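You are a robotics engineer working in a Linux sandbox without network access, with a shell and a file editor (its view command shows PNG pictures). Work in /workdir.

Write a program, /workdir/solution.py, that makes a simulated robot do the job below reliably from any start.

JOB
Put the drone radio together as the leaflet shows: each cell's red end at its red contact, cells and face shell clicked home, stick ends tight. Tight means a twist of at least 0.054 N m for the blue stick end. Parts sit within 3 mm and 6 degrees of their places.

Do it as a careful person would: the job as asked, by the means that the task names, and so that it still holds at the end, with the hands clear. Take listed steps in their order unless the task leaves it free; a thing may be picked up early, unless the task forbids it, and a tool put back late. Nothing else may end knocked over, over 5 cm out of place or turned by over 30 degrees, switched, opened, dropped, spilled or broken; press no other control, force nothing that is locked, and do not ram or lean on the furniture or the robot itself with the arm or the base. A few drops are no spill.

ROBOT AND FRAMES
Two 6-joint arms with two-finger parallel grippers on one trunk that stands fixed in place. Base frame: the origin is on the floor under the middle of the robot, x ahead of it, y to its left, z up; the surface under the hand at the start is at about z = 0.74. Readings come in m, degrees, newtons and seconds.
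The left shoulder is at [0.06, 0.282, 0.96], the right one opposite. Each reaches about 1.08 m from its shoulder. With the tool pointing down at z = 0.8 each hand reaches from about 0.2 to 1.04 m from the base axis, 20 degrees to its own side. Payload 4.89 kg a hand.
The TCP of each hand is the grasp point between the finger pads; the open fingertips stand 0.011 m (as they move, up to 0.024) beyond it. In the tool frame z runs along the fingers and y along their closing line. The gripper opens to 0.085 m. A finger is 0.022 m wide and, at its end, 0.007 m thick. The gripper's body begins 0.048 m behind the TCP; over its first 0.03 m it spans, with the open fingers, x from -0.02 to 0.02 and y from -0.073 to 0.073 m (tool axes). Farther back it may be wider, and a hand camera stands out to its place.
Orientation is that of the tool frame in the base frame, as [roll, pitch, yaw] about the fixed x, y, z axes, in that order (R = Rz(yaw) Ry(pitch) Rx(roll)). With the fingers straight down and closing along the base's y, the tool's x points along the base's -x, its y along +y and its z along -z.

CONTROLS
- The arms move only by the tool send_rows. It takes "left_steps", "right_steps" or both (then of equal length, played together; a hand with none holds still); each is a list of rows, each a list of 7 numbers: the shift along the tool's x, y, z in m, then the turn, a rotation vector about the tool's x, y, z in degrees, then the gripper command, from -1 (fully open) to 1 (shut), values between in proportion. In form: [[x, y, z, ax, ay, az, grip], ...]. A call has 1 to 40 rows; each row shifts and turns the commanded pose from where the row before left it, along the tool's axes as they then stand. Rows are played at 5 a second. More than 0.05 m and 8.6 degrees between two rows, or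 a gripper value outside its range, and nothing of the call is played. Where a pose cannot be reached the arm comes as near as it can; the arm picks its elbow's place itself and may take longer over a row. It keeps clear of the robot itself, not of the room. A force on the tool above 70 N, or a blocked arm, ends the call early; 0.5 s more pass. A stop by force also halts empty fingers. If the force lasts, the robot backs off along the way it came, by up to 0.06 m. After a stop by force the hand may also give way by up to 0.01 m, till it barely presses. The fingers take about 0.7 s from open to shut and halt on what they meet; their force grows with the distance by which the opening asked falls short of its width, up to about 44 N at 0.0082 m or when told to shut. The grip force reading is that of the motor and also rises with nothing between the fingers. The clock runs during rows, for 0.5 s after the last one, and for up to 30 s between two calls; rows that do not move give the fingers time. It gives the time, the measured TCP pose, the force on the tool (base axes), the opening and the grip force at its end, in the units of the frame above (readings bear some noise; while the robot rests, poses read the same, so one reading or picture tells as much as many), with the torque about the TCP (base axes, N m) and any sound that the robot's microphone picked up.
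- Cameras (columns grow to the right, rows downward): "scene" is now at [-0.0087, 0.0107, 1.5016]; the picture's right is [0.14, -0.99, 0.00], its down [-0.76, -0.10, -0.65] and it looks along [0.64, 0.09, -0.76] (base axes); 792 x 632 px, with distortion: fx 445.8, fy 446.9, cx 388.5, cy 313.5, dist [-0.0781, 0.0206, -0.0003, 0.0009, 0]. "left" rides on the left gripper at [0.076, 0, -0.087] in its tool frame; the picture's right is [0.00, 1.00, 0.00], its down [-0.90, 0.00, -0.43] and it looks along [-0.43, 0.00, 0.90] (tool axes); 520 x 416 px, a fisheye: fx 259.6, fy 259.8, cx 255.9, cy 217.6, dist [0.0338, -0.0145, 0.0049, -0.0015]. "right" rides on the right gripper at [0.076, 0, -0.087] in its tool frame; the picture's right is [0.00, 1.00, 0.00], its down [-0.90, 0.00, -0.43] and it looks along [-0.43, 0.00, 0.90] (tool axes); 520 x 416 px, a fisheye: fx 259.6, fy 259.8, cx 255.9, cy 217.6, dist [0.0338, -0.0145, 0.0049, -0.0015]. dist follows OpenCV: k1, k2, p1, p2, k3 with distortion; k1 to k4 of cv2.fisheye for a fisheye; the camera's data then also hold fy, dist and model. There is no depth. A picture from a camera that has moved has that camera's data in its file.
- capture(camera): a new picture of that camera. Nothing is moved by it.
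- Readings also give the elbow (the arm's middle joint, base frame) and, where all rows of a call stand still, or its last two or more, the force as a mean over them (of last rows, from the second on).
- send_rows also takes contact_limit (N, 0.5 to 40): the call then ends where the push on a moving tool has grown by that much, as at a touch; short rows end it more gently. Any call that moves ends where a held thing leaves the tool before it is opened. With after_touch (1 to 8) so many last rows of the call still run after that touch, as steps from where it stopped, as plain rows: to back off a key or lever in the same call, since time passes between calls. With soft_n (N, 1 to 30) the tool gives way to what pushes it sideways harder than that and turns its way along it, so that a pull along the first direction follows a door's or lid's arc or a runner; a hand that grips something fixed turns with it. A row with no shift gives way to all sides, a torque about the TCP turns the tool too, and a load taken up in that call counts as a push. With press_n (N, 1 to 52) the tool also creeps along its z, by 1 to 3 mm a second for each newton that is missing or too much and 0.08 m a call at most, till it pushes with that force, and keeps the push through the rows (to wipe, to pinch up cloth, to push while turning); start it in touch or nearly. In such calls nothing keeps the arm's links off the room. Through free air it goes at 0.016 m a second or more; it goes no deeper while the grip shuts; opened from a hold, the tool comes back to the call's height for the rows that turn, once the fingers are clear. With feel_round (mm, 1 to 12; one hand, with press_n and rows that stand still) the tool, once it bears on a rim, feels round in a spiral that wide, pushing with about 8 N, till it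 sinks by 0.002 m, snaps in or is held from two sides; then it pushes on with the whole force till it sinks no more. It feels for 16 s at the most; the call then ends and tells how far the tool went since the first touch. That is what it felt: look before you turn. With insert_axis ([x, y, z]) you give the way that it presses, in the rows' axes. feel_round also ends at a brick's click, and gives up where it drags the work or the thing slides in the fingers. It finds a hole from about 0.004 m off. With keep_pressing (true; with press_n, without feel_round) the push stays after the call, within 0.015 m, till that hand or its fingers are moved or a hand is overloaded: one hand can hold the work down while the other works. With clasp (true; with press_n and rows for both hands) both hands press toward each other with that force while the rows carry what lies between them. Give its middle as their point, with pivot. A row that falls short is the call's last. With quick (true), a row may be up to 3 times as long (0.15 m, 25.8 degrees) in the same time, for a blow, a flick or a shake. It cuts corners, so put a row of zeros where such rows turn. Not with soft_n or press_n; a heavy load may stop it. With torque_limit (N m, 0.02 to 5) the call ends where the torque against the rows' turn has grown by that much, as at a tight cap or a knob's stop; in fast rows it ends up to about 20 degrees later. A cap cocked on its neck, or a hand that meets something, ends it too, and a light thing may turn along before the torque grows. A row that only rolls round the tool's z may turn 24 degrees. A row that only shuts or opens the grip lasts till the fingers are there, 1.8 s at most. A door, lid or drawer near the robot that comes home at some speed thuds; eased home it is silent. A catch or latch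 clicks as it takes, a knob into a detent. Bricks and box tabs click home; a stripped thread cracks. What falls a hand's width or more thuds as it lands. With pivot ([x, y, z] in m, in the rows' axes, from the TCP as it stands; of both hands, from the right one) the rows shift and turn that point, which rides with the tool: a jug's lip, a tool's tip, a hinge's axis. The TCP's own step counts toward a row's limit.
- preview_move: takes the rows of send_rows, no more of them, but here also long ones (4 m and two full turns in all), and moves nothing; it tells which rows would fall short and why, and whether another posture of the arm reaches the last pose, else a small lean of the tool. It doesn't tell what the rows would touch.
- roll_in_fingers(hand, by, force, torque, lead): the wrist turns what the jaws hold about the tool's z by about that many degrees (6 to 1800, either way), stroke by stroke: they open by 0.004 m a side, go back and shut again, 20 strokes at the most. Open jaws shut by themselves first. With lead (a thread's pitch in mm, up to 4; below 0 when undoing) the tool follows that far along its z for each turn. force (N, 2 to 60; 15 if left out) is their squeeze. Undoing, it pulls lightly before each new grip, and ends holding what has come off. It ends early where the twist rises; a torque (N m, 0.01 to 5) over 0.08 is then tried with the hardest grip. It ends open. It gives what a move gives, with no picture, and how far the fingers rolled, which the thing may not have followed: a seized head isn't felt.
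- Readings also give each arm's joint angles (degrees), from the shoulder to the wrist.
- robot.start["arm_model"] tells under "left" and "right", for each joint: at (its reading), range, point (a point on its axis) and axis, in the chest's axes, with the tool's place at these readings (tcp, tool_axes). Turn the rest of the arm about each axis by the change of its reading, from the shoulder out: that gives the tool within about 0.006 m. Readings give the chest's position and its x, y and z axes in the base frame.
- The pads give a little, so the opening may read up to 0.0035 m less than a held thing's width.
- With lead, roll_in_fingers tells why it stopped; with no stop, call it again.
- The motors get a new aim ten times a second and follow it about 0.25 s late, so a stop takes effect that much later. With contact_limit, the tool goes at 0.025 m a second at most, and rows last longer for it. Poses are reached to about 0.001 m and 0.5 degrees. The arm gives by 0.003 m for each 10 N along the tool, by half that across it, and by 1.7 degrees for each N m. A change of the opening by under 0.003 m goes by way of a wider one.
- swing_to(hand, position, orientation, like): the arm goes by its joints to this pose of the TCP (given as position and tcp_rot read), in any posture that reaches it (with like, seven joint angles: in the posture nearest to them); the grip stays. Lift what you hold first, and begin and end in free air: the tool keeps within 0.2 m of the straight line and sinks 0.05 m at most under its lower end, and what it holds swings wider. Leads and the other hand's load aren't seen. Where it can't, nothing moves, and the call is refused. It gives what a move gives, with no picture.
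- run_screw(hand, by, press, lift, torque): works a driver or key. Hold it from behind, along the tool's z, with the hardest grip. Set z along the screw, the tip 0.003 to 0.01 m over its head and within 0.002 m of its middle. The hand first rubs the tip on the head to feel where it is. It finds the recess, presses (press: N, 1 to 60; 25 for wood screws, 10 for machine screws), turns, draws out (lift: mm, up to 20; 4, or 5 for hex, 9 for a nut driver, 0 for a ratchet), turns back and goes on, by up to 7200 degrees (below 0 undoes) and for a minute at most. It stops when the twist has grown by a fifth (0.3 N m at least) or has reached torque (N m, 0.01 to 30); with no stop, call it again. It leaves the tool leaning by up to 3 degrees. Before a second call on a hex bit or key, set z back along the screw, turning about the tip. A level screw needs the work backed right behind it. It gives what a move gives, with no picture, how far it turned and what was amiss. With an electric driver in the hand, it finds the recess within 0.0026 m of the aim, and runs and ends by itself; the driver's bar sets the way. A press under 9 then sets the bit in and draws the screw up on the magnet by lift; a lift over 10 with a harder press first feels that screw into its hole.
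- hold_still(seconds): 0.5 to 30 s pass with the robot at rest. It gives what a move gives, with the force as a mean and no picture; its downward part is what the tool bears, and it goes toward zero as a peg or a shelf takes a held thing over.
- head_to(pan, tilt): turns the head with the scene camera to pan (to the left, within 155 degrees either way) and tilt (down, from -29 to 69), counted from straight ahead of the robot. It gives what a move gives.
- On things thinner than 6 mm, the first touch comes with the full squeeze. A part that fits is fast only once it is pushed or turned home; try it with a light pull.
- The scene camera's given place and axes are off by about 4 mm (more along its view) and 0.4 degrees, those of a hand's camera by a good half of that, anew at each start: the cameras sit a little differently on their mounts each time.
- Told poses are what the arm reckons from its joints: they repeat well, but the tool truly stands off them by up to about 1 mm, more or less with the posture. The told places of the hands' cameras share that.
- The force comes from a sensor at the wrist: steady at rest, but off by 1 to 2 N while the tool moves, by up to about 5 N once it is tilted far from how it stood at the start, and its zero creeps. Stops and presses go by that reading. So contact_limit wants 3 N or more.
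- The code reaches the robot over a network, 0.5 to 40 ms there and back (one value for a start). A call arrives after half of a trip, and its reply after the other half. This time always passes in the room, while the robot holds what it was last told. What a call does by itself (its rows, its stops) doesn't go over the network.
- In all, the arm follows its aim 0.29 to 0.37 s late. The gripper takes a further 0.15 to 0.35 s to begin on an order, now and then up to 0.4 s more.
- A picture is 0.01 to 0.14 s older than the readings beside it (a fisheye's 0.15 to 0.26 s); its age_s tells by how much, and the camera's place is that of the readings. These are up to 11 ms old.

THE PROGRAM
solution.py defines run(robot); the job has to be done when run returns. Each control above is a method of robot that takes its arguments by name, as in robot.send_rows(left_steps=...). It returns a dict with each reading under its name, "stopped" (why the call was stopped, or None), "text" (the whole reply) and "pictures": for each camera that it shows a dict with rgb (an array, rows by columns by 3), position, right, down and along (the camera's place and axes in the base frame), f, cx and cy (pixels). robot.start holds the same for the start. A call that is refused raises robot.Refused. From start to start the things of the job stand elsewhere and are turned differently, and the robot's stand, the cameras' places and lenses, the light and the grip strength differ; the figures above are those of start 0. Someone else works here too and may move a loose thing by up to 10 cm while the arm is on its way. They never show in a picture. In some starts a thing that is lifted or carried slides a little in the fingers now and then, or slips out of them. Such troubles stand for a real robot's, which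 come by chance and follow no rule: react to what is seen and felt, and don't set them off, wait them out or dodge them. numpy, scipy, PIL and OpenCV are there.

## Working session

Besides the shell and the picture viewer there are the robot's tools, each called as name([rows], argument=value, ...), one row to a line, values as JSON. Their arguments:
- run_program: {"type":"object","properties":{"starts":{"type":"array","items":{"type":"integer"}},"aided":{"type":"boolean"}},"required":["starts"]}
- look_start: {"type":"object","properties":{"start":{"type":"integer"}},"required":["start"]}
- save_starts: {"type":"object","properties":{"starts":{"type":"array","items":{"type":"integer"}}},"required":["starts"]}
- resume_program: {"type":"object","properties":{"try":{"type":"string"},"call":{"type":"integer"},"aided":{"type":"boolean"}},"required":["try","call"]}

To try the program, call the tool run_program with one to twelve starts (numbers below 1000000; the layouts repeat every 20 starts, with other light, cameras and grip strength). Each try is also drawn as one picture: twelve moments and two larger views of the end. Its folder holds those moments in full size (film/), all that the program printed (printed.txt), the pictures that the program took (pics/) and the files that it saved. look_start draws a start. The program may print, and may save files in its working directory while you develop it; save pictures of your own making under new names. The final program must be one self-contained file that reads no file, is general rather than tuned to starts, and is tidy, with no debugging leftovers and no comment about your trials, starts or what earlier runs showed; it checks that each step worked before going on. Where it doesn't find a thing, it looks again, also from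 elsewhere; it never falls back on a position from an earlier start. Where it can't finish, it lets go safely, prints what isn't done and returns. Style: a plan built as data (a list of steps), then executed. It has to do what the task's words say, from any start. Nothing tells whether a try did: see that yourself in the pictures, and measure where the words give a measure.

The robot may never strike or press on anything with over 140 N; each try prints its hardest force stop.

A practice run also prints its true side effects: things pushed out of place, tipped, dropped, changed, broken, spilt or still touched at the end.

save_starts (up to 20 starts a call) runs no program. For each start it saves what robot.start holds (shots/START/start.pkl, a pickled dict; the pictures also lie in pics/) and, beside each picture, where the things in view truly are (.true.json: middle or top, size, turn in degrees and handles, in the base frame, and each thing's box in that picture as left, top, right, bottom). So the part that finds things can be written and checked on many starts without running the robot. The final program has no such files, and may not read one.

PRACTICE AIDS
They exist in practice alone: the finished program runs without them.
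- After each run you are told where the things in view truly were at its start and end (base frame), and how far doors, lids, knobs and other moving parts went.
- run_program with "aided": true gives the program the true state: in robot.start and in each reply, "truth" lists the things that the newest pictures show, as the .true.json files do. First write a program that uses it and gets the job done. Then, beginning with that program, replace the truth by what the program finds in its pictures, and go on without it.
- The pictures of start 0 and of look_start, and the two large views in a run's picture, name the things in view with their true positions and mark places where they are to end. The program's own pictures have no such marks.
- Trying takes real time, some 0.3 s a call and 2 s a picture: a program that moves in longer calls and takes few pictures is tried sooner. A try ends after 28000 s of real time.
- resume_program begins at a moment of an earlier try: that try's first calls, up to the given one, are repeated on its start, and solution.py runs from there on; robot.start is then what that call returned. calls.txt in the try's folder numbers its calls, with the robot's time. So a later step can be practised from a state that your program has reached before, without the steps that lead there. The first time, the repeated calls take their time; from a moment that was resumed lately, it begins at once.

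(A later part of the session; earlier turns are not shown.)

```bash
cd /workdir && cat src/c_vision.py src/d_kinds.py
```

```text
# ---------------------------------------------------------------------------------------------
# Pictures
# ---------------------------------------------------------------------------------------------

WOOD = np.array([172, 147, 115], np.float32)
WORK_AREA = ((0.30, -0.36), (0.93, 0.52))


def camera_pose(picture):
    axes = np.column_stack([picture['right'], picture['down'], picture['along']])
    return frame(picture['position'], Rotation.from_matrix(axes).as_matrix())


@dataclass
class Camera:
    """What is learnt about a camera: the table's hue in it and how it truly sits on its mount."""
    hue: np.ndarray = None
    correction: np.ndarray = field(default_factory=lambda: np.zeros(6))


class View:
    """A picture, balanced on the wood of the table. Blinds are bodies that block the sight."""

    def __init__(self, picture, camera, blinds=()):
        self.camera, self.blinds = camera, list(blinds)
        self.told = camera_pose(picture)
        self.fisheye = picture['model'] == 'fisheye'
        self.focal = np.array([picture['f'], picture['fy']])
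        self.centre = np.array([picture['cx'], picture['cy']])
        self.dist = picture['dist']
        self.image = self._balanced(picture['rgb'].astype(np.float32))

    @property
    def pose(self):
        return nudged(self.told, self.camera.correction, self.told[:3, :3])

    def _balanced(self, rgb):
        smooth = cv2.blur(rgb, (3, 3)) + 1
        if self.camera.hue is None:
            (x0, y0), (x1, y1) = WORK_AREA
            grid = np.mgrid[x0:x1:0.01, y0:y1 - 0.2:0.01, TABLE:TABLE + 1].reshape(3, -1).T
            hues = -np.diff(np.log(self.sample(smooth, self.project(grid)) + 1e-3), axis=-1)
            hues = hues[(hues[:, 1] > 0.16) & (hues[:, 0] > 0) & (hues[:, 0] < 0.32)]
            near = np.linalg.norm(hues[:, None] - hues[::10], axis=-1) < 0.04
            self.camera.hue = np.median(hues[near[:, near.sum(0).argmax()]], axis=0)
        hues = -np.diff(np.log(smooth), axis=-1)
        wood = (np.linalg.norm(hues - self.camera.hue, axis=-1) < 0.07) & (smooth[..., 1] > 50)
        level = np.median(smooth[wood, 1]) if wood.mean() > 0.02 else WOOD[1]
        tint = np.exp([self.camera.hue[0], 0, -self.camera.hue[1]])
        return (rgb * WOOD / (level * tint)).astype(np.float32)

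    def project(self, points, pose=None):
        local = apply(inverse(self.pose if pose is None else pose), points)
        k = self.dist
        if self.fisheye:
            radius = np.hypot(local[..., 0], local[..., 1]) + 1e-12
            theta = np.arctan2(radius, local[..., 2])
            scale = theta * np.polyval([k[3], k[2], k[1], k[0], 1], theta ** 2) / radius
            return local[..., :2] * scale[..., None] * self.focal + self.centre
        x, y = np.moveaxis(local[..., :2] / np.maximum(local[..., 2:], 1e-3), -1, 0)
        square = x * x + y * y
        scale = np.polyval([k[4], k[1], k[0], 1], square)
        bent = [x * scale + 2 * k[2] * x * y + k[3] * (square + 2 * x * x),
                y * scale + 2 * k[3] * x * y + k[2] * (square + 2 * y * y)]
        return np.stack(bent, -1) * self.focal + self.centre

    @staticmethod
    def sample(image, pixels):
        """The image at an array of pixel positions."""
        flat = pixels.reshape(-1, 2).astype(np.float32)
        padded = np.resize(flat, (len(flat) // 256 + 1, 256, 2))
        values = cv2.remap(image, padded, None, cv2.INTER_LINEAR).reshape(-1, 3)
        return values[:len(flat)].reshape(pixels.shape[:-1] + (3,))

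    def sees(self, points):
        """Which of the points are in the picture and not behind a blind."""
        pose, pixels = self.pose, self.project(points)
        rays = unit(points - pose[:3, 3])
        inside = np.all((pixels > 3) & (pixels < np.array(self.image.shape[1::-1]) - 4), axis=-1)
        inside &= rays @ pose[:3, 2] > np.cos(np.radians(59))
        depth = cast(self.blinds, pose[:3, 3], rays[inside])[0]
        inside[inside] = depth > np.linalg.norm(points[inside] - pose[:3, 3], axis=-1)
        return inside

    def shows_table(self, points):
        """At which points the picture has the hue of the bare table."""
        colours = self.sample(cv2.blur(self.image, (3, 3)), self.project(points)) + 1
        off_hue = np.linalg.norm(np.diff(np.log(colours / WOOD), axis=-1), axis=-1)
        return (off_hue < 0.08) & (colours[..., 1] > 60)

    def shades(self, points):
        """For each of the SHADES, how surely the picture shows it at each point."""
        red, green, blue = np.moveaxis(self.sample(self.image, self.project(points)) + 5, -1, 0)
        light = (red + green + blue) / 3
        warmth, greenness = (red - blue) / light, (green - np.maximum(red, blue)) / green
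        plain = ramp(np.abs(warmth), 0.3, 0.15) * ramp(greenness, 0.2, 0.1)
        return {RED: ramp((red - np.maximum(green, blue)) / red, 0.3, 0.5) * ramp(red, 50, 80),
                GREEN: ramp(greenness, 0.08, 0.22),
                BLUE: ramp((blue - red) / blue, 0.25, 0.5) * ramp(green / red, 0.9, 1.2),
                BLACK: ramp(light, 95, 70) * np.maximum(plain, ramp(light, 55, 40)),
                WHITE: ramp(light, 90, 125) * plain}


# ---------------------------------------------------------------------------------------------
# Finding parts
# ---------------------------------------------------------------------------------------------

def grid_about(centre, counts, step, z):
    """A level grid of points that reaches so many steps from a centre along x and along y."""
    x, y = np.meshgrid(*[c + np.arange(-n, n + 1) * step for c, n in zip(centre, counts)],
                       indexing='ij')
    return np.stack([x, y, np.full_like(x, z)], -1)


def resting(model, rotation, xy, floor=TABLE):
    """The pose of a model whose middle is over xy and whose lowest point is on the floor."""
    middle = rotation @ model.middle
    return frame([xy[0] - middle[0], xy[1] - middle[1], floor - model.lowest(rotation)], rotation)


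def shades_of(bodies, eye, grid):
    """The shades in which the bodies cover a grid of points, seen from the eye."""
    return SHADE_OF[cast(bodies, eye, unit(grid.reshape(-1, 3) - eye))[1]].reshape(grid.shape[:2])


def likeness(kind, pose, eye, grid, maps):
    """For each shift of a pose, how much more of each shade is where it belongs than elsewhere."""
    shade = shades_of([Body(kind.model, pose)], eye, grid)
    region = cv2.dilate((shade != NONE).astype(np.uint8), np.ones((7, 7), np.uint8)) > 0
    scores = []
    for wanted, seen in maps.items():
        inside, outside = shade == wanted, region & (shade != wanted) & (shade != STEEL)
        weight = inside / max(inside.sum(), 4) - outside / outside.sum()
        scores.append(cv2.matchTemplate(seen, weight.astype(np.float32), cv2.TM_CCORR))
    return np.mean(scores, axis=0)


def spot(kind, view, area, attitudes, known=(), floor=TABLE):
    """Rough poses, as (score, pose), at which a picture shows a kind of part within an area.

    The area is searched tile by tile, since a part looks different from each direction.
    """
    eye, step, z = view.pose[:3, 3], kind.grain, floor + kind.level
    low, size = np.array(area[0]), np.subtract(area[1], area[0])
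    tiles = np.ceil(size / (kind.tile * (eye[2] - z))).astype(int)
    search = np.ceil(size / tiles / 2 / step).astype(int)
    margin = np.full(2, int((kind.model.radius + 8 * MM) / step))
    spots = []
    for tile in np.ndindex(*tiles):
        centre = low + (np.array(tile) + 0.5) * size / tiles
        grid = grid_about(centre, margin + search, step, z)
        maps = view.shades(grid)
        if min(maps[shade].sum() for shade in kind.shades) < 4:
            continue
        seen = view.sees(grid.reshape(-1, 3)).reshape(grid.shape[:2])
        explained = shades_of(known, eye, grid)
        maps = {s: (maps[s] * (seen & (explained != s))).astype(np.float32) for s in kind.shades}
        if min(shade_map.sum() for shade_map in maps.values()) < 4:
            continue
        grid = grid_about(centre, margin, step, z)
        poses = [resting(kind.model, attitude, centre, floor) for attitude in attitudes]
        scores = np.array([likeness(kind, pose, eye, grid, maps) for pose in poses])
        best = scores.max(0)
        peaks = (best >= cv2.dilate(best, np.ones((7, 7), np.uint8))) & (best > 0.2)
        for i, j in np.argwhere(peaks):
            shift = np.array([i - search[0], j - search[1], 0]) * step
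            spots.append((best[i, j], shifted(poses[scores[:, i, j].argmax()], shift)))
    return distinct(kind, spots)


def middle_of(kind, pose):
    return apply(pose, kind.model.middle)


def distinct(kind, rated):
    """The best of each cluster of (score, pose) pairs, best first."""
    kept = []
    for score, pose in sorted(rated, key=lambda pair: -pair[0]):
        gaps = [np.linalg.norm(middle_of(kind, pose) - middle_of(kind, p)) for _, p in kept]
        if min(gaps, default=1) > 1.6 * kind.model.half.min():
            kept.append((score, pose))
    return kept


# ---------------------------------------------------------------------------------------------
# Measuring poses
# ---------------------------------------------------------------------------------------------

Edges = namedtuple('Edges', 'points normals found weights finishes')
Fit = namedtuple('Fit', 'pose quality')
BLUR_DOUBT = 0.4  # pixels by which blur may swell or shrink all patches of one finish


def trace(view, bodies, others, reach):
    """Finds the bodies' visible edges in a picture, up to reach pixels from where they belong."""
    eye = view.pose[:3, 3]
    points, tangents = [], []
    for model, pose in bodies:
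        local_points, local_tangents = model.outline(apply(inverse(pose), eye))
        points.append(apply(pose, local_points))
        tangents.append(local_tangents @ pose[:3, :3].T)
    points, tangents = np.concatenate(points), np.concatenate(tangents)
    sight = points - eye
    distance = np.linalg.norm(sight, axis=1)
    across = unit(np.cross(sight, tangents)) * (distance / view.focal[0])[:, None]
    offsets = np.array([-1.8, -0.3, 0.3, 1.8])
    probes = points + offsets[:, None, None] * across
    depth, finish, owner = (values.reshape(4, -1) for values in cast(
        list(bodies) + list(others), eye, unit(probes.reshape(-1, 3) - eye)))
    lead, second = np.minimum(finish[1], finish[2]), np.maximum(finish[1], finish[2])
    usable = (SHADE_OF[lead] != SHADE_OF[second]) & EDGE_MIX[lead].any(axis=1)
    usable &= (finish[0] == finish[1]) & (finish[2] == finish[3])
    usable &= np.minimum(depth[1], depth[2]) > distance - 5 * MM
    usable &= np.any((owner[1:3] >= 0) & (owner[1:3] < len(bodies)), axis=0)
    usable &= np.abs(np.sum(unit(sight) * tangents, axis=1)) < 0.95
    for side in (-3, 3):
        usable[usable] = view.sees((points + side * across)[usable])
    if not usable.any():
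        return Edges(np.zeros((0, 3)), np.zeros((0, 2)), np.zeros((0, 2)), np.zeros(0), lead[:0])
    across *= np.where(finish[2] == lead, 1, -1)[:, None]
    points, tangents, across, lead = points[usable], tangents[usable], across[usable], lead[usable]

    pixels = view.project(points)
    along = unit(view.project(points + 0.2 * MM * tangents) - pixels)
    normals = along[:, ::-1] * [1, -1]
    normals *= np.sign(np.sum((view.project(points + across) - pixels) * normals, 1))[:, None]
    steps = np.arange(-reach - 1.5, reach + 1.6, 0.5)
    spots = (pixels[:, None, None] + steps[:, None, None] * normals[:, None, None]
             + np.array([-1, 0, 1])[:, None] * along[:, None, None])
    profile = np.einsum('nsc,nc->ns', view.sample(view.image, spots).mean(2), EDGE_MIX[lead])
    slope = (profile[:, 4:] + profile[:, 3:-1] - profile[:, 1:-3] - profile[:, :-4]) / 3
    steps = steps[2:-2]
    before, here, after = slope[:, :-2], slope[:, 1:-1], slope[:, 2:]
    merit = here * ((here >= before) & (here > after)) * np.exp(-0.5 * (steps[1:-1] / reach) ** 2)
    pick = np.arange(len(merit)), merit.argmax(1)
    bend = np.maximum(2 * here[pick] - before[pick] - after[pick], 1e-6)
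    offset = steps[1:-1][pick[1]] + np.clip(0.25 * (after[pick] - before[pick]) / bend, -0.5, 0.5)
    return Edges(points, normals, pixels + offset[:, None] * normals, ramp(merit[pick], 3, 12), lead)


def misses(view, edges, motion=np.eye(4), camera=None):
    """Pixels by which the model's edges, moved by a motion, miss those that were found."""
    return np.sum((view.project(apply(motion, edges.points), camera) - edges.found) * edges.normals, 1)


def fit(parts, pose, views, freedom, others=(), axes=np.eye(3), calibrate=None,
        reaches=(7, 7, 5, 4, 3, 2, 2, 2)):
    """Refines the pose of rigidly joined parts until their edges lie on those in the views.

    freedom gives the doubt in the first guess: three shifts (mm) and three turns (degrees) in
    the given axes. With calibrate, the mount of that camera is refined along with the pose.
    """
    doubt = np.r_[np.array(freedom[:3]) * MM, np.radians(freedom[3:])]
    state = np.zeros(6)
    if calibrate:
        doubt = np.r_[doubt, [3 * MM, 3 * MM, 6 * MM], [np.radians(0.4)] * 3]
        state = np.r_[state, calibrate.correction]
    guess = pose
    for reach in reaches:
        bodies = [Body(model, pose @ place) for model, place in parts]
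        traced = [(view, trace(view, bodies, others, reach)) for view in views]

        def errors(trial):
            motion = nudged(guess, trial[:6], axes) @ inverse(pose)
            return np.concatenate([
                misses(view, edges, motion,
                       nudged(view.told, trial[6:], view.told[:3, :3]) if calibrate else None)
                for view, edges in traced])

        strength = np.concatenate([edges.weights for _, edges in traced])
        if len(strength) < 8:
            return Fit(guess, 0.0)
        error = errors(state)
        jacobian = np.column_stack([(errors(state + 1e-5 * e) - error) / 1e-5
                                    for e in np.eye(len(state))])
        blur = np.eye(len(FINISHES))[np.concatenate([edges.finishes for _, edges in traced])]
        jacobian = np.column_stack([jacobian, blur])
        prior = np.r_[doubt, np.full(len(FINISHES), BLUR_DOUBT)] ** -2
        change = np.zeros(len(prior))
        for _ in range(5):
            weight = strength / (1 + ((error + jacobian @ change) / (0.25 * reach)) ** 2)
            normal = jacobian.T @ (weight[:, None] * jacobian) + np.diag(prior)
            pull = prior * np.r_[state, np.zeros(len(FINISHES))]
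            change = -np.linalg.solve(normal, jacobian.T @ (weight * error) + pull)
        state = state + change[:len(state)]
        pose = nudged(guess, state[:6], axes)
        if calibrate:
            calibrate.correction = state[6:]
    return Fit(pose, np.mean(strength * (np.abs(error + jacobian @ change) < 1)))


class Patch:
    """What a view shows about a place, sampled for comparing with poses of a kind of part."""

    def __init__(self, kind, view, middle, known, margin=12 * MM, coarseness=0.5):
        self.kind, self.eye, self.step = kind, view.pose[:3, 3], kind.grain * coarseness
        grid = grid_about(middle[:2], [int((kind.model.radius + margin) / self.step)] * 2, self.step, middle[2])
        points, self.shape = grid.reshape(-1, 3), grid.shape[:2]
        self.rays, self.seen, self.maps = unit(points - self.eye), view.sees(points), view.shades(points)
        self.depth, self.finish, _ = cast(known, self.eye, self.rays)

    def resemblance(self, pose):
        """The overlap, from 0 to 1, of the part's shades in the picture with where a pose puts them."""
        depth, finish, _ = cast([Body(self.kind.model, pose)], self.eye, self.rays)
        own = depth < self.depth
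        finish = np.where(own, finish, self.finish)
        away = cv2.distanceTransform((~own).reshape(self.shape).astype(np.uint8), cv2.DIST_L2, 3)
        usable = (away.ravel() * self.step < 10 * MM) & self.seen & (finish != STEEL)
        if np.sum(usable & own) < 0.3 * max(1, np.sum(own & (finish != STEEL))):
            return np.nan
        scores = []
        for shade in self.kind.shades:
            due, shown = SHADE_OF[finish] == shade, self.maps[shade]
            inside, outside = usable & due & own, usable & ~due & (own | np.isinf(self.depth))
            if inside.sum() * self.step ** 2 > 2 * self.kind.grain ** 2:
                scores.append(shown[inside].sum() / (inside.sum() + shown[outside].sum()))
        return np.mean(scores) if scores else np.nan


# ---------------------------------------------------------------------------------------------
# The kinds of part
# ---------------------------------------------------------------------------------------------

@dataclass(eq=False)
class Kind:
    """A kind of part: how it looks, how it lies and how it is taken."""
    name: str
    model: Model
    shades: tuple           # the shades that tell it from other things
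    grain: float            # resolution of the search for it
    tile: float             # width of that search's tiles, over the camera's height
    level: float            # height of its telling features when it rests
    attitudes: list         # the ways in which it normally rests
    tumbles: list           # the other ways in which it may lie after a fall
    freedom: tuple          # doubt in a pose found by that search, see fit()
    rating: float = 0.0     # the least rating of a true sighting from close by
    spins: tuple = (0,)     # turns about its z that leave it the same
    jaws: tuple = ()        # bearings about its z along which the fingers can close on it
    spans: tuple = ()       # its widths between the fingers along its x, y and z, in millimetres
    play: float = 0.0       # by how much more they open to take it
    pinch: float = 0.0      # the place on its z that is pinched ...
    depth: float = 0.0      # ... how far the fingertips reach beyond that ...
    slack: float = 0.0      # ... and by how much they may fall short


def headings(step, lean=0, span=360):
    return [turn('yz', (lean, heading)) for heading in np.arange(0, span, step)]


QUARTERS, ALL_ROUND = (0, 90, 180, 270), tuple(range(0, 360, 15))
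ON_TABLE = (10, 10, 0.02, 0.02, 0.02, 6)
ANYHOW = (8, 8, 8, 15, 15, 15)

BACK = Kind('back shell', BACK_SHELL, (BLACK, GREEN), 4 * MM, 3, 7 * MM, headings(10), [], ON_TABLE)
FACE = Kind('face shell', FACE_SHELL, (WHITE, BLACK), 3 * MM, 3, 20 * MM, headings(10), [], ON_TABLE,
            rating=0.4, jaws=QUARTERS,
            spans=(12, 22, 34), play=14 * MM, pinch=28 * MM, depth=6 * MM, slack=3 * MM)
CELLS = Kind('cell', CELL, (GREEN, RED), 2 * MM, 0.5, 9 * MM, headings(15, 90),
             headings(45, 60) + headings(45, 120) + headings(360) + headings(360, 180),
             (8, 8, 4, 10, 10, 10), rating=0.45, jaws=None,
             spans=(18, 18, 65), play=14 * MM, pinch=0, depth=7 * MM, slack=4 * MM)
GIMBALS = Kind('gimbal', GIMBAL, (BLACK, WHITE), 1.5 * MM, 0.3, 26 * MM, headings(15, span=90),
               headings(30, 90) + headings(45, 25) + headings(45, 140), ON_TABLE, rating=0.38, spins=QUARTERS, jaws=QUARTERS,
               spans=(40, 40, 45), play=14 * MM, pinch=15 * MM, depth=5.5 * MM, slack=6 * MM)
ENDS = Kind('stick end', STICK_END, (BLUE,), 1.5 * MM, 0.3, 10 * MM, headings(360),
            headings(30, 90) + headings(360, 180), (8, 8, 5, 0.02, 0.02, 0.02),
            rating=0.55, spins=ALL_ROUND, jaws=None,
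            spans=(14, 14, 18), play=12 * MM, pinch=11 * MM, depth=7 * MM, slack=8.5 * MM)

Part = namedtuple('Part', 'kind pose')


def body_of(part):
    return Body(part.kind.model, part.pose)


def least_resemblance(pose, patches):
    scores = np.array([patch.resemblance(pose) for patch in patches])
    return np.nanmin(scores) if np.isfinite(scores).any() else 0.0


def overlap(kind, pose, views, known):
    """The least resemblance over those views that show the part."""
    return least_resemblance(pose, [Patch(kind, view, middle_of(kind, pose), known) for view in views])


def rate(kind, pose, views, known, freedom, axes=np.eye(3)):
    """Refines the pose of a part and rates, from 0 to 1, how well the views bear it out."""
    result = fit([(kind.model, np.eye(4))], pose, views, freedom, known, axes)
    sunk = TABLE - result.pose[2, 3] - kind.model.lowest(result.pose[:3, :3])
    return result.quality * overlap(kind, result.pose, views, known) * ramp(sunk, 12 * MM, 5 * MM), result.pose


def guesses_after_fall(kind, pose, views, known):
    """The likeliest poses of a part that the first view shows, at any height and in any attitude."""
    middle = middle_of(kind, pose)
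    sight = unit(middle - views[0].pose[:3, 3])
    patches = [Patch(kind, view, middle, known, 30 * MM, 1) for view in views[:2]]
    merit = functools.partial(least_resemblance, patches=patches)

    def climb(pose, steps):
        """Shifts a pose for as long as its resemblance grows."""
        best = merit(pose)
        for step, shift in itertools.product(steps, (sight, *np.eye(3)[:2])):
            for sign in (1, -1):
                while (trial := merit(shifted(pose, sign * step * shift))) > best:
                    best, pose = trial, shifted(pose, sign * step * shift)
        return best, pose

    pose = max((shifted(pose, sight * rise / sight[2]) for rise in np.arange(-4, 42, 4) * MM), key=merit)
    middle = middle_of(kind, pose)
    poses = [frame(middle - rotation @ kind.model.middle, rotation)
             for rotation in kind.tumbles + kind.attitudes[::3]]
    climbed = [climb(other, (6 * MM, 2 * MM)) for other in sorted(poses, key=merit)[-16:] + [pose]]
    return [pose] + [other for _, other in sorted(climbed, key=lambda pair: -pair[0])[:4]]


def sightings(kind, views, area, known, fallen=False, most=6):
    """Where two or more views agree on a kind of part, as (rating, pose), best first."""
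    attitudes = kind.attitudes + (kind.tumbles if fallen else [])
    source = {id(pose): (score, pose, view) for view in views
              for score, pose in spot(kind, view, area, attitudes, known)}
    rated = []
    for _, pose in distinct(kind, [found[:2] for found in source.values()])[:most]:
        first = source[id(pose)][2]
        rest = [view for view in views if view is not first and view.sees(middle_of(kind, pose)[None])[0]]
        seeing = [first] + sorted(rest, key=lambda view: apart(view.pose, pose))[:2]
        if rest and fallen:
            rated += [rate(kind, guess, seeing, known, ANYHOW)
                      for guess in guesses_after_fall(kind, pose, seeing, known)]
        elif rest:
            rated.append(rate(kind, pose, seeing, known, kind.freedom))
    kept = []
    for rating, pose in sorted(rated, key=lambda pair: -pair[0]):
        bodies = [*known, *(Body(kind.model, other) for _, other in kept)]
        if clearance(bodies, middle_of(kind, pose)[None])[0] > 4 * MM:
            kept.append((rating, pose))
    return kept


def hole_first(pose, views):
    """The pose of a stick end, turned end for end if the views show its dark hole at the head."""
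    turned = pose @ frame(2 * STICK_END.middle, turn('x', 180))
    circle = np.array([rotation[:, 0] for rotation in headings(30)])
    evidence = 0
    for view, (foot, sign) in itertools.product(views, ((pose, 1), (turned, -1))):
        if foot[:3, 2] @ unit(foot[:3, 3] - view.pose[:3, 3]) > 0.45:
            centre, rim = (view.sample(view.image, view.project(apply(foot, circle * radius)))[:, 2]
                           for radius in (1 * MM, 4.2 * MM))
            evidence += sign * (0.65 - centre.min() / np.median(rim))
    return turned if evidence < 0 else pose


# ---------------------------------------------------------------------------------------------
# Ways to hold a part
# ---------------------------------------------------------------------------------------------

LEANS = (-30, 60)   # how far the tool can lean near the table, with its camera down and up


def top_of(part, up=UP):
    """The direction of a part that points up when it is mounted; for a cell, that nearest to up."""
    axis = part.pose[:3, 2]
    return unit(up - axis * (axis @ up) + [1e-6, 0, 0]) if part.kind is CELLS else axis


def width_of(held):
    """The width between the fingers of a part whose pose is given in the tool frame."""
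    return held.kind.spans[np.abs(held.pose[1, :3]).argmax()] * MM


def righting(held):
    """The tool's lean for setting a held part down, and the quarter turns that it is then off."""
    top = top_of(held, -UP)
    if abs(top[1]) > 0.7:
        return 0, 2
    tilt = np.degrees(np.arctan2(top[0], -top[2]))
    quarters = next(n for n in (0, 1, -1, 2, -2) if LEANS[0] - 15 <= tilt - 90 * n <= LEANS[1] + 15)
    return np.clip(tilt - 90 * quarters, *LEANS), abs(quarters)


def closing_lines(part):
    """The directions along which the fingers can close on a part as it lies."""
    kind, axes = part.kind, part.pose[:3, :3]
    if kind.jaws is None and abs(axes[2, 2]) < np.cos(np.radians(8)):
        lines = [unit(np.cross(UP, axes[:, 2])), axes[:, 2]]
        lines += [-line for line in lines]
    else:
        lines = [axes @ turn('z', angle)[:, 0] for angle in kind.jaws or ALL_ROUND]
    return [line for line in lines if abs(line[2]) < 0.5]


def pinches(part):
    """Poses of the tool that pinch a part, each with the price of its being out of the ordinary."""
    kind, pose = part
    for line in closing_lines(part):
        down, top = unit(line * line[2] - UP), top_of(part)
        tilt = np.degrees(np.arctan2(np.cross(top, down) @ line, -down @ top)) * (abs(top @ line) < 0.7)
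        crosswise = kind is CELLS and abs(line @ pose[:3, 2]) < 0.5
        for lean in {np.clip(tilt, -30, 30), *([-30, -15, 0, 15, 30] if abs(tilt) > 10 else [])}:
            along = Rotation.from_rotvec(line * lean, degrees=True).apply(down)
            axes = np.column_stack([np.cross(line, along), line, along])
            held = Part(kind, inverse(frame(rotation=axes)) @ pose)
            width = width_of(held)
            price = abs(wrap(tilt - lean)) / 8 + 8 * righting(held)[1] + width / MM / kind.spans[0]
            for place, aside in itertools.product((0, 12, -12, 24, -24) if crosswise else (0,), (0, 4, -4, 8, -8)):
                pinch = frame(apply(pose, UP * (kind.pinch + place * MM)), axes)
                yield (price + (abs(place) + abs(aside)) / 2,
                       pinch @ frame([aside * MM, 0, kind.depth - fingertip_depth(width)]))


def setting(held, seat):
    """The pose of the tool that puts a held part at a seat, with the camera towards the robot."""
    kind, in_tool = held
    if kind is CELLS:
        along, down = in_tool[:3, 2], -top_of(held, -UP)
        return seat @ inverse(frame(in_tool[:3, 3], np.column_stack([down, np.cross(along, down), along])))
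    tools = [seat @ frame(rotation=turn('z', spin)) @ inverse(in_tool) for spin in kind.spins]
    return min(tools, key=lambda tool: abs(heading_of(tool)))
```

```bash
cd /workdir && cat src/e_hand.py src/f_bench.py
```

```text
# ---------------------------------------------------------------------------------------------
# Hands
# ---------------------------------------------------------------------------------------------

CAMERA_MOUNT = frame((0.0756, 0, -0.0872), turn('zy', (90, -25.46)))
SHOULDERS = {'left': (0.06, 0.42, 0.96), 'right': (0.06, -0.42, 0.96)}   # on the first joint's axis
ARM_OFFSET, WRIST_LENGTH, HAND_LENGTH = 0.1335, 0.1, 0.242
STILL = np.zeros(6)
OPEN = 0.085
REACH = 0.795
WRIST_RANGE = 168

Posture = namedtuple('Posture', 'swing twist stretch height')


class Setback(Exception):
    """An attempt at a step went wrong; another may be made."""


def tool_rotation(heading, lean=np.zeros(3)):
    """Fingers down and camera looking along a heading, then leaned by a rotation vector."""
    return Rotation.from_rotvec(lean, degrees=True).as_matrix() @ turn('xyz', (180, 0, 180 + heading))


def lean_of(tool):
    return unit(np.cross(-UP, tool[:3, 2])) * angle_between(-UP, tool[:3, 2])


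def heading_of(tool):
    return bearing(Rotation.from_rotvec(-lean_of(tool), degrees=True).apply(-tool[:3, 0]))


class Hand:
    """One arm with its gripper and camera. aim is the commanded pose of the tool."""

    def __init__(self, robot, side):
        self.robot, self.side = robot, side
        self.shoulder = np.array(SHOULDERS[side])
        self.camera = Camera()
        self.calibrated = False
        self.grip = -1.0
        self.held = None    # a part in the fingers, with its pose in the tool frame
        self.lost = None    # a part that has left them, with the pose at which it did
        self.sounds = ''
        self._read(robot.start)
        self.aim = self.pose

    def _read(self, reply):
        side = self.side
        self.pose = frame(reply[side + '_position'], turn('xyz', reply[side + '_tcp_rot']))
        self.gap = reply[side + '_finger_gap']
        self.force = np.array(reply.get(side + '_mean force') or reply[side + '_contact_force'])
        self.torque = np.array(reply[side + '_ft_torque'])
        self.stopped = reply.get('stopped') or ('out of reach' in reply.get('text', '') and 'out of reach')
        self.sounds += ' '.join(line for line in reply.get('text', '').splitlines()
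                                if line.startswith('heard'))

    def call(self, control, resync=False, **arguments):
        reply = getattr(self.robot, control)(**arguments)
        self._read(reply)
        if resync or self.stopped:
            self.aim = self.pose
        if self.held and ('left the tool' in (self.stopped or '') or self.gap < 5 * MM):
            self.held, self.lost = None, Part(self.held.kind, self.pose @ self.held.pose)
            raise Setback(f'the {self.lost.kind.name} slipped out of the fingers')
        return reply

    def send(self, rows, **options):
        """Plays rows of shifts and turns. Tells whether they all ran."""
        for first in range(0, len(rows), 40):
            steps = [[*map(float, row), self.grip] for row in rows[first:first + 40]]
            self.call('send_rows', resync='press_n' in options,
                      **{self.side + '_steps': steps}, **options)
            if self.stopped:
                return False
        return True

    def posture(self, tool):
        """How the arm stands at a pose of the tool."""
        wrist = apply(tool, -UP * HAND_LENGTH) - self.shoulder
        offset = np.copysign(ARM_OFFSET, self.shoulder[1])
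        swing = bearing(wrist) + np.degrees(np.arcsin(np.clip(offset / np.hypot(*wrist[:2]), -1, 1)))
        across = turn('z', swing)[:, 1]
        ahead = unit(np.cross(tool[:3, 2], across))
        forearm = wrist - WRIST_LENGTH * ahead + offset * across
        return Posture(swing, angle_between(ahead, -tool[:3, 0]), np.linalg.norm(forearm),
                       self.shoulder[2] + forearm[2] - TABLE)

    def reaches(self, tool):
        posture = self.posture(tool)
        return posture.twist < WRIST_RANGE and posture.stretch < REACH and posture.height > 0.12

    def winding(self, tool):
        """The heading of a pose of the tool, as the wrist comes to it from the middle of its range."""
        swing = self.posture(tool).swing
        return swing + wrap(heading_of(tool) - swing)

    def rows_to(self, goal, step):
        """Rows along a straight line, with the wrist turning the way that its range allows."""
        start = self.aim
        first, last = self.winding(start), self.winding(goal)
        shift, lean = goal[:3, 3] - start[:3, 3], lean_of(goal) - lean_of(start)
        count = int(max(np.linalg.norm(shift) / step, (abs(last - first) + np.linalg.norm(lean)) / 8)) + 1
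        rows = []
        if np.allclose(start, goal, atol=5e-5):
            return rows
        for part in np.arange(1, count + 1) / count:
            rotation = tool_rotation(first + part * (last - first), lean_of(start) + part * lean)
            change = inverse(self.aim) @ frame(start[:3, 3] + part * shift, rotation)
            spin = Rotation.from_matrix(change[:3, :3]).as_rotvec(degrees=True)
            row = np.r_[np.round(change[:3, 3], 4), np.round(spin, 2)]
            self.aim = self.aim @ frame(row[:3], Rotation.from_rotvec(row[3:], degrees=True).as_matrix())
            rows.append(row)
        return rows

    def move(self, *goals, step=0.03):
        """Moves through free air, from goal to goal, and comes to rest."""
        rows = [row for goal in goals for row in self.rows_to(goal, step)]
        if not self.send(rows + [STILL] * 4):
            raise Setback(f'the {self.side} arm was stopped: {self.stopped}')
        if np.linalg.norm(self.pose[:3, 3] - goals[-1][:3, 3]) > 6 * MM:
            self.aim = self.pose
            raise Setback(f'the {self.side} arm fell short')

    def feel(self, goal, limit, step=2 * MM):
        """Moves slowly until the push has grown by a limit. Tells whether it got there freely."""
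        return self.send(self.rows_to(goal, step) + [STILL] * 2, contact_limit=limit)

    def travel(self, goal, height, frontier):
        """Goes up, over and down. Beyond the frontier, an x, it only goes straight in and out."""
        goals = [goal]
        turning = abs(self.winding(goal) - self.winding(self.aim)) + angle_between(self.aim[:3, 2], goal[:3, 2])
        if apart(self.aim, goal) > 0.05 or turning > 30:
            first, last = (at_height(pose, max(height, pose[2, 3])) for pose in (self.aim, goal))
            inside = [shifted(pose, [min(0, frontier - pose[0, 3]), 0, 0]) for pose in (first, last)]
            goals = [first, *inside, last, goal]
        elif goal[2, 3] > self.aim[2, 3]:
            goals = [at_height(self.aim, goal[2, 3]), goal]
        self.move(*goals, step=0.025 if self.held else 0.04)

    def overhang(self):
        """How far the fingers, or what they hold, reach below the TCP."""
        if not self.held:
            return fingertip_depth(0)
        model, pose = body_of(self.held)
        return apply(pose, model.middle)[2] + np.abs(pose[2, :3]) @ model.half

    def open(self, gap):
        self.held = None
        self.grip = float(np.clip(1 - 2 * gap / OPEN, -1, 1))
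        self.send([STILL])

    def shut(self):
        self.open(0)

    @property
    def pinching(self):
        return self.grip == 1

    def mean_torque(self, readings=4):
        """The torque about the vertical, averaged against the sensor's noise."""
        torques = []
        for _ in range(readings):
            self.send([STILL])
            torques.append(self.torque[2])
        return np.mean(torques)

    def look(self):
        """A picture. Its camera's place also tells best where the tool has come to."""
        picture = self.robot.capture(camera=self.side)['pictures'][self.side]
        self.aim = self.pose = camera_pose(picture) @ inverse(CAMERA_MOUNT)
        return View(picture, self.camera, [Body(gripper_model(self.gap), self.pose)])


# ---------------------------------------------------------------------------------------------
# The bench
# ---------------------------------------------------------------------------------------------

PARKING = {'left': (0.35, 0.52, 1.08), 'right': (0.35, -0.52, 1.08)}
SURVEY = [(0.50, 0.38), (0.64, 0.38), (0.64, 0.18), (0.50, 0.18),
          (0.50, -0.02), (0.64, -0.02), (0.64, -0.20), (0.50, -0.20)]
SURVEY_SHIFTS = [(0, 0), (0.05, 0.08), (-0.09, -0.07), (0.04, -0.09)]
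SURVEY_HEIGHT = TABLE + 0.26
LOOK_HEIGHT = TABLE + 0.105
CARRY_HEIGHT = TABLE + 0.066
LOW_HEIGHT = TABLE + 0.035
ASIDE = np.array([-0.035, 0.035, 0.0])
NEARBY = 0.13
MAP_STEP = 4 * MM
MAP = np.mgrid[WORK_AREA[0][0]:WORK_AREA[1][0]:MAP_STEP, WORK_AREA[0][1]:WORK_AREA[1][1]:MAP_STEP,
               TABLE:TABLE + 1][..., 0].transpose(1, 2, 0)


def tool_at(xy, z, heading=0):
    return frame([xy[0], xy[1], z], tool_rotation(heading))


def around(xy, reach):
    return np.subtract(xy[:2], reach), np.add(xy[:2], reach)


class Bench:
    """The hands, and what they have seen: the radio, the parts in it and the loose ones."""

    def __init__(self, robot):
        self.hands = [Hand(robot, side) for side in SHOULDERS]
        self.radio = None
        self.mounted = {BACK.name: (BACK_SHELL, np.eye(4))}
        self.loose = []
        self.bare = None    # which points of the MAP are table with nothing but loose parts on it
        self.close_views = []
        self.shifts = itertools.cycle(SURVEY_SHIFTS)

    def radio_bodies(self):
        return [Body(model, self.radio @ place) for model, place in self.mounted.values()]

    def bodies(self, besides=None):
        return self.radio_bodies() + [body_of(part) for part in self.loose if part is not besides]

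    def forget(self, part):
        self.loose = [other for other in self.loose if other is not part]

    def note(self, kind, pose):
        """Notes a loose part, in place of any of its kind that was thought to be there."""
        self.loose = [other for other in self.loose if other.kind is not kind
                      or np.linalg.norm((middle_of(*other) - middle_of(kind, pose))[:2]) > 12 * MM]
        self.loose.append(Part(kind, pose))
        return self.loose[-1]

    def hand_for(self, pose):
        for hand in self.hands:
            if hand.reaches(tool_at(pose[:3, 3], LOOK_HEIGHT + 0.07)):
                return hand
        raise Setback('it is out of reach')

    def park(self, hand):
        goal = tool_at(PARKING[hand.side], PARKING[hand.side][2])
        if apart(hand.aim, goal) > 0.02:
            hand.move(at_height(hand.aim, max(hand.aim[2, 3], SURVEY_HEIGHT)), goal, step=0.04)

    def go(self, hand, goal):
        """Takes a hand to a pose, over all that lies on the table and in front of the leaflet."""
        for other in self.hands:
            if other is not hand:
                self.park(other)
        frontier = 1.0 if self.radio is None else self.radio[0, 3] + 0.07
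        hand.travel(goal, self.way_height(hand, goal), frontier)

    def way_height(self, hand, goal):
        """The TCP's height on its way to a goal. Where it can, it carries low: a cell may roll far."""
        if hand.held:
            points = np.concatenate([apply(pose, model.lattice(3)) for model, pose in self.bodies()])
            tall = points[points[:, 2] > LOW_HEIGHT - 5 * MM, None, :2]
            way = np.linspace(hand.aim[:2, 3], goal[:2, 3], 12)
            if np.all(np.linalg.norm(tall - way, axis=-1) > 0.085):
                return LOW_HEIGHT + hand.overhang()
        return CARRY_HEIGHT + hand.overhang()

    def look_from(self, hand, goal):
        self.go(hand, goal)
        return hand.look()

    def look_twice(self, hand, xy, height=LOOK_HEIGHT):
        """Two close views of a place."""
        above = tool_at(xy, height)
        return [self.look_from(hand, pose) for pose in (shifted(above, ASIDE), above)]

    def survey(self):
        """Looks the whole table over, each time from other places, for the radio and the parts."""
        hand, shift = self.hands[0], next(self.shifts)
        stations = [tool_at(np.add(xy, shift), SURVEY_HEIGHT) for xy in SURVEY]
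        views = [self.look_from(hand, pose) for pose in stations if hand.reaches(pose)]
        if not self.spot_radio(views, WORK_AREA, [self.mounted]) and self.radio is None:
            raise Setback('the radio is not in sight')
        self.calibrate(hand)
        self.loose = []
        for kind, count in ((FACE, 1), (GIMBALS, 2), (CELLS, 2), (ENDS, 2)):
            count -= sum(model is kind.model for model, _ in self.mounted.values())
            for fallen in (False, True):
                found = sightings(kind, views, WORK_AREA, self.bodies(), fallen, 10) if count else []
                for rating, pose in found[:count]:
                    if rating > 0.65 * kind.rating:
                        self.note(kind, pose)
                        count -= 1
        self.map_table(views)

    def map_table(self, views):
        points = MAP.reshape(-1, 3)
        bare = sum(view.sees(points) * (view.shows_table(points) - 0.65) for view in views) > 0
        bare |= clearance([body_of(part) for part in self.loose], points) < 14 * MM
        self.bare = cv2.medianBlur(bare.reshape(MAP.shape[:2]).astype(np.uint8), 3)

    def free_room(self):
        """A function that tells how far places are from anything that is not bare table."""
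        taken = clearance(self.bodies(), MAP.reshape(-1, 3) + UP * 8 * MM) < 8 * MM
        bare = np.pad(self.bare & ~taken.reshape(self.bare.shape), 1)
        room = cv2.distanceTransform(bare, cv2.DIST_L2, 3) * MAP_STEP

        def room_at(places):
            cells = np.round((places - WORK_AREA[0]) / MAP_STEP).astype(int) + 1
            return room[tuple(np.moveaxis(np.clip(cells, 0, np.array(room.shape) - 1), -1, 0))]
        return room_at

    def obstructed(self, points):
        """At which points the close views show neither table nor any part, but something else."""
        points = (points + np.array([[[x, y, 0]] for x in (-MM, MM) for y in (-MM, MM)])).reshape(-1, 3)
        free, strange = False, False
        for view in self.close_views:
            eye, seen, table = view.pose[:3, 3], view.sees(points), view.shows_table(points)
            free |= seen & table
            strange |= seen & ~table & (cast(self.bodies(), eye, unit(points - eye))[2] < 0)
        return (strange & ~free).reshape(4, -1).all(axis=0)

    def spot_radio(self, views, area, builds):
        """Searches an area for the radio, in any of its possible builds. Tells whether it is there."""
        fits = []
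        for parts in builds:
            kind, rise = (FACE, parts[FACE.name][1][2, 3]) if FACE.name in parts else (BACK, 0)
            spots = [(score, pose, view) for view in views
                     for score, pose in spot(kind, view, area, kind.attitudes, floor=TABLE + rise)[:2]]
            fits += [fit(parts.values(), at_height(pose, TABLE), [view], ON_TABLE)
                     for _, pose, view in sorted(spots, key=lambda found: -found[0])[:6]]
        return self.adopt(max(fits, key=lambda result: result.quality, default=Fit(None, 0)))

    def measure_radio(self, views, parts, others=()):
        """Brings the radio's pose up to date. Tells whether it is still about where it was."""
        return self.adopt(fit(parts.values(), self.radio, views, ON_TABLE, others))

    def adopt(self, result):
        if result.quality > 0.53:
            self.radio = result.pose
        return result.quality > 0.53

    def find_radio(self, hand, builds):
        """Two close views in which the radio has been measured; none if it cannot be made out."""
        self.calibrate(hand)
        for _ in range(2):
            place = self.radio[:3, 3]
            views = self.look_twice(hand, place)
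            if any(self.measure_radio(views, parts) for parts in builds):
                return views
            views += self.look_twice(hand, place - [0.04, 0, 0], SURVEY_HEIGHT - 0.04)
            if not self.spot_radio(views, around(place, NEARBY), builds):
                break
        return []

    def calibrate(self, hand):
        """Learns from views of the radio how a hand's camera sits on its mount."""
        if hand.calibrated:
            return
        above = self.radio[:3, 3]
        if hand.camera.hue is None:
            self.look_from(hand, tool_at(above - [0.12, 0.15, 0], SURVEY_HEIGHT))
        stations = [tool_at(above + ASIDE, LOOK_HEIGHT + 0.03)]
        stations += [tool_at(above, LOOK_HEIGHT + 0.01, heading) for heading in (-80, 80, 0)]
        views = [self.look_from(hand, pose) for pose in stations]
        self.spot_radio(views[-1:], around(above, NEARBY), [self.mounted])
        result = fit(self.mounted.values(), self.radio, views, ON_TABLE, calibrate=hand.camera,
                     reaches=(9, 9, 7, 5, 4, 3, 2, 2, 2))
        if result.quality < 0.68:
            hand.camera.correction = np.zeros(6)
            raise Setback('the views of the radio do not agree')
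        self.radio, hand.calibrated = result.pose, True

    def way_round(self, hand, pose, views):
        """Tells the ends of a stick end apart; one that lies is looked at along its axis."""
        if abs(pose[2, 2]) > 0.95:
            rotation = turn('x', 0 if pose[2, 2] > 0 else 180)
            pose, freedom = frame(middle_of(ENDS, pose) - rotation @ STICK_END.middle, rotation), ENDS.freedom
        else:
            axis = unit(pose[:3, 2] * [1, 1, 0]) * np.copysign(1, pose[0, 2])
            tool = tool_at(pose[:3, 3] - 0.06 * axis, LOOK_HEIGHT, bearing(axis))
            views, freedom = views + [self.look_from(hand, tool)], ANYHOW
        pose = rate(ENDS, pose, views, self.bodies(), freedom)[1]
        return rate(ENDS, hole_first(pose, views), views, self.bodies(), freedom)[1]

    def sight(self, hand, part):
        """Finds and measures a loose part from close by, also if it was moved or has fallen."""
        self.forget(part)
        kind, xy = part.kind, middle_of(*part)
        for height in (LOOK_HEIGHT, LOOK_HEIGHT + 0.06):
            views = self.close_views = self.look_twice(hand, xy, height)
            found = sightings(kind, views, around(xy, NEARBY), self.bodies(), most=4)
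            if not found or found[0][0] < 1.35 * kind.rating:
                found += sightings(kind, views, around(xy, NEARBY), self.bodies(), True, 4)
            rating, pose = max(found, key=lambda pair: pair[0], default=(0, part.pose))
            close = np.linalg.norm((middle_of(kind, pose) - xy)[:2]) < 0.03
            if rating > kind.rating and (close or height > LOOK_HEIGHT):
                return self.note(kind, self.way_round(hand, pose, views) if kind is ENDS else pose)
            if rating > 0.6 * kind.rating:
                xy = middle_of(kind, pose)
        self.loose = [other for other in self.loose if other.kind is not kind]
        raise Setback(f'the {kind.name} is not where it was')
```

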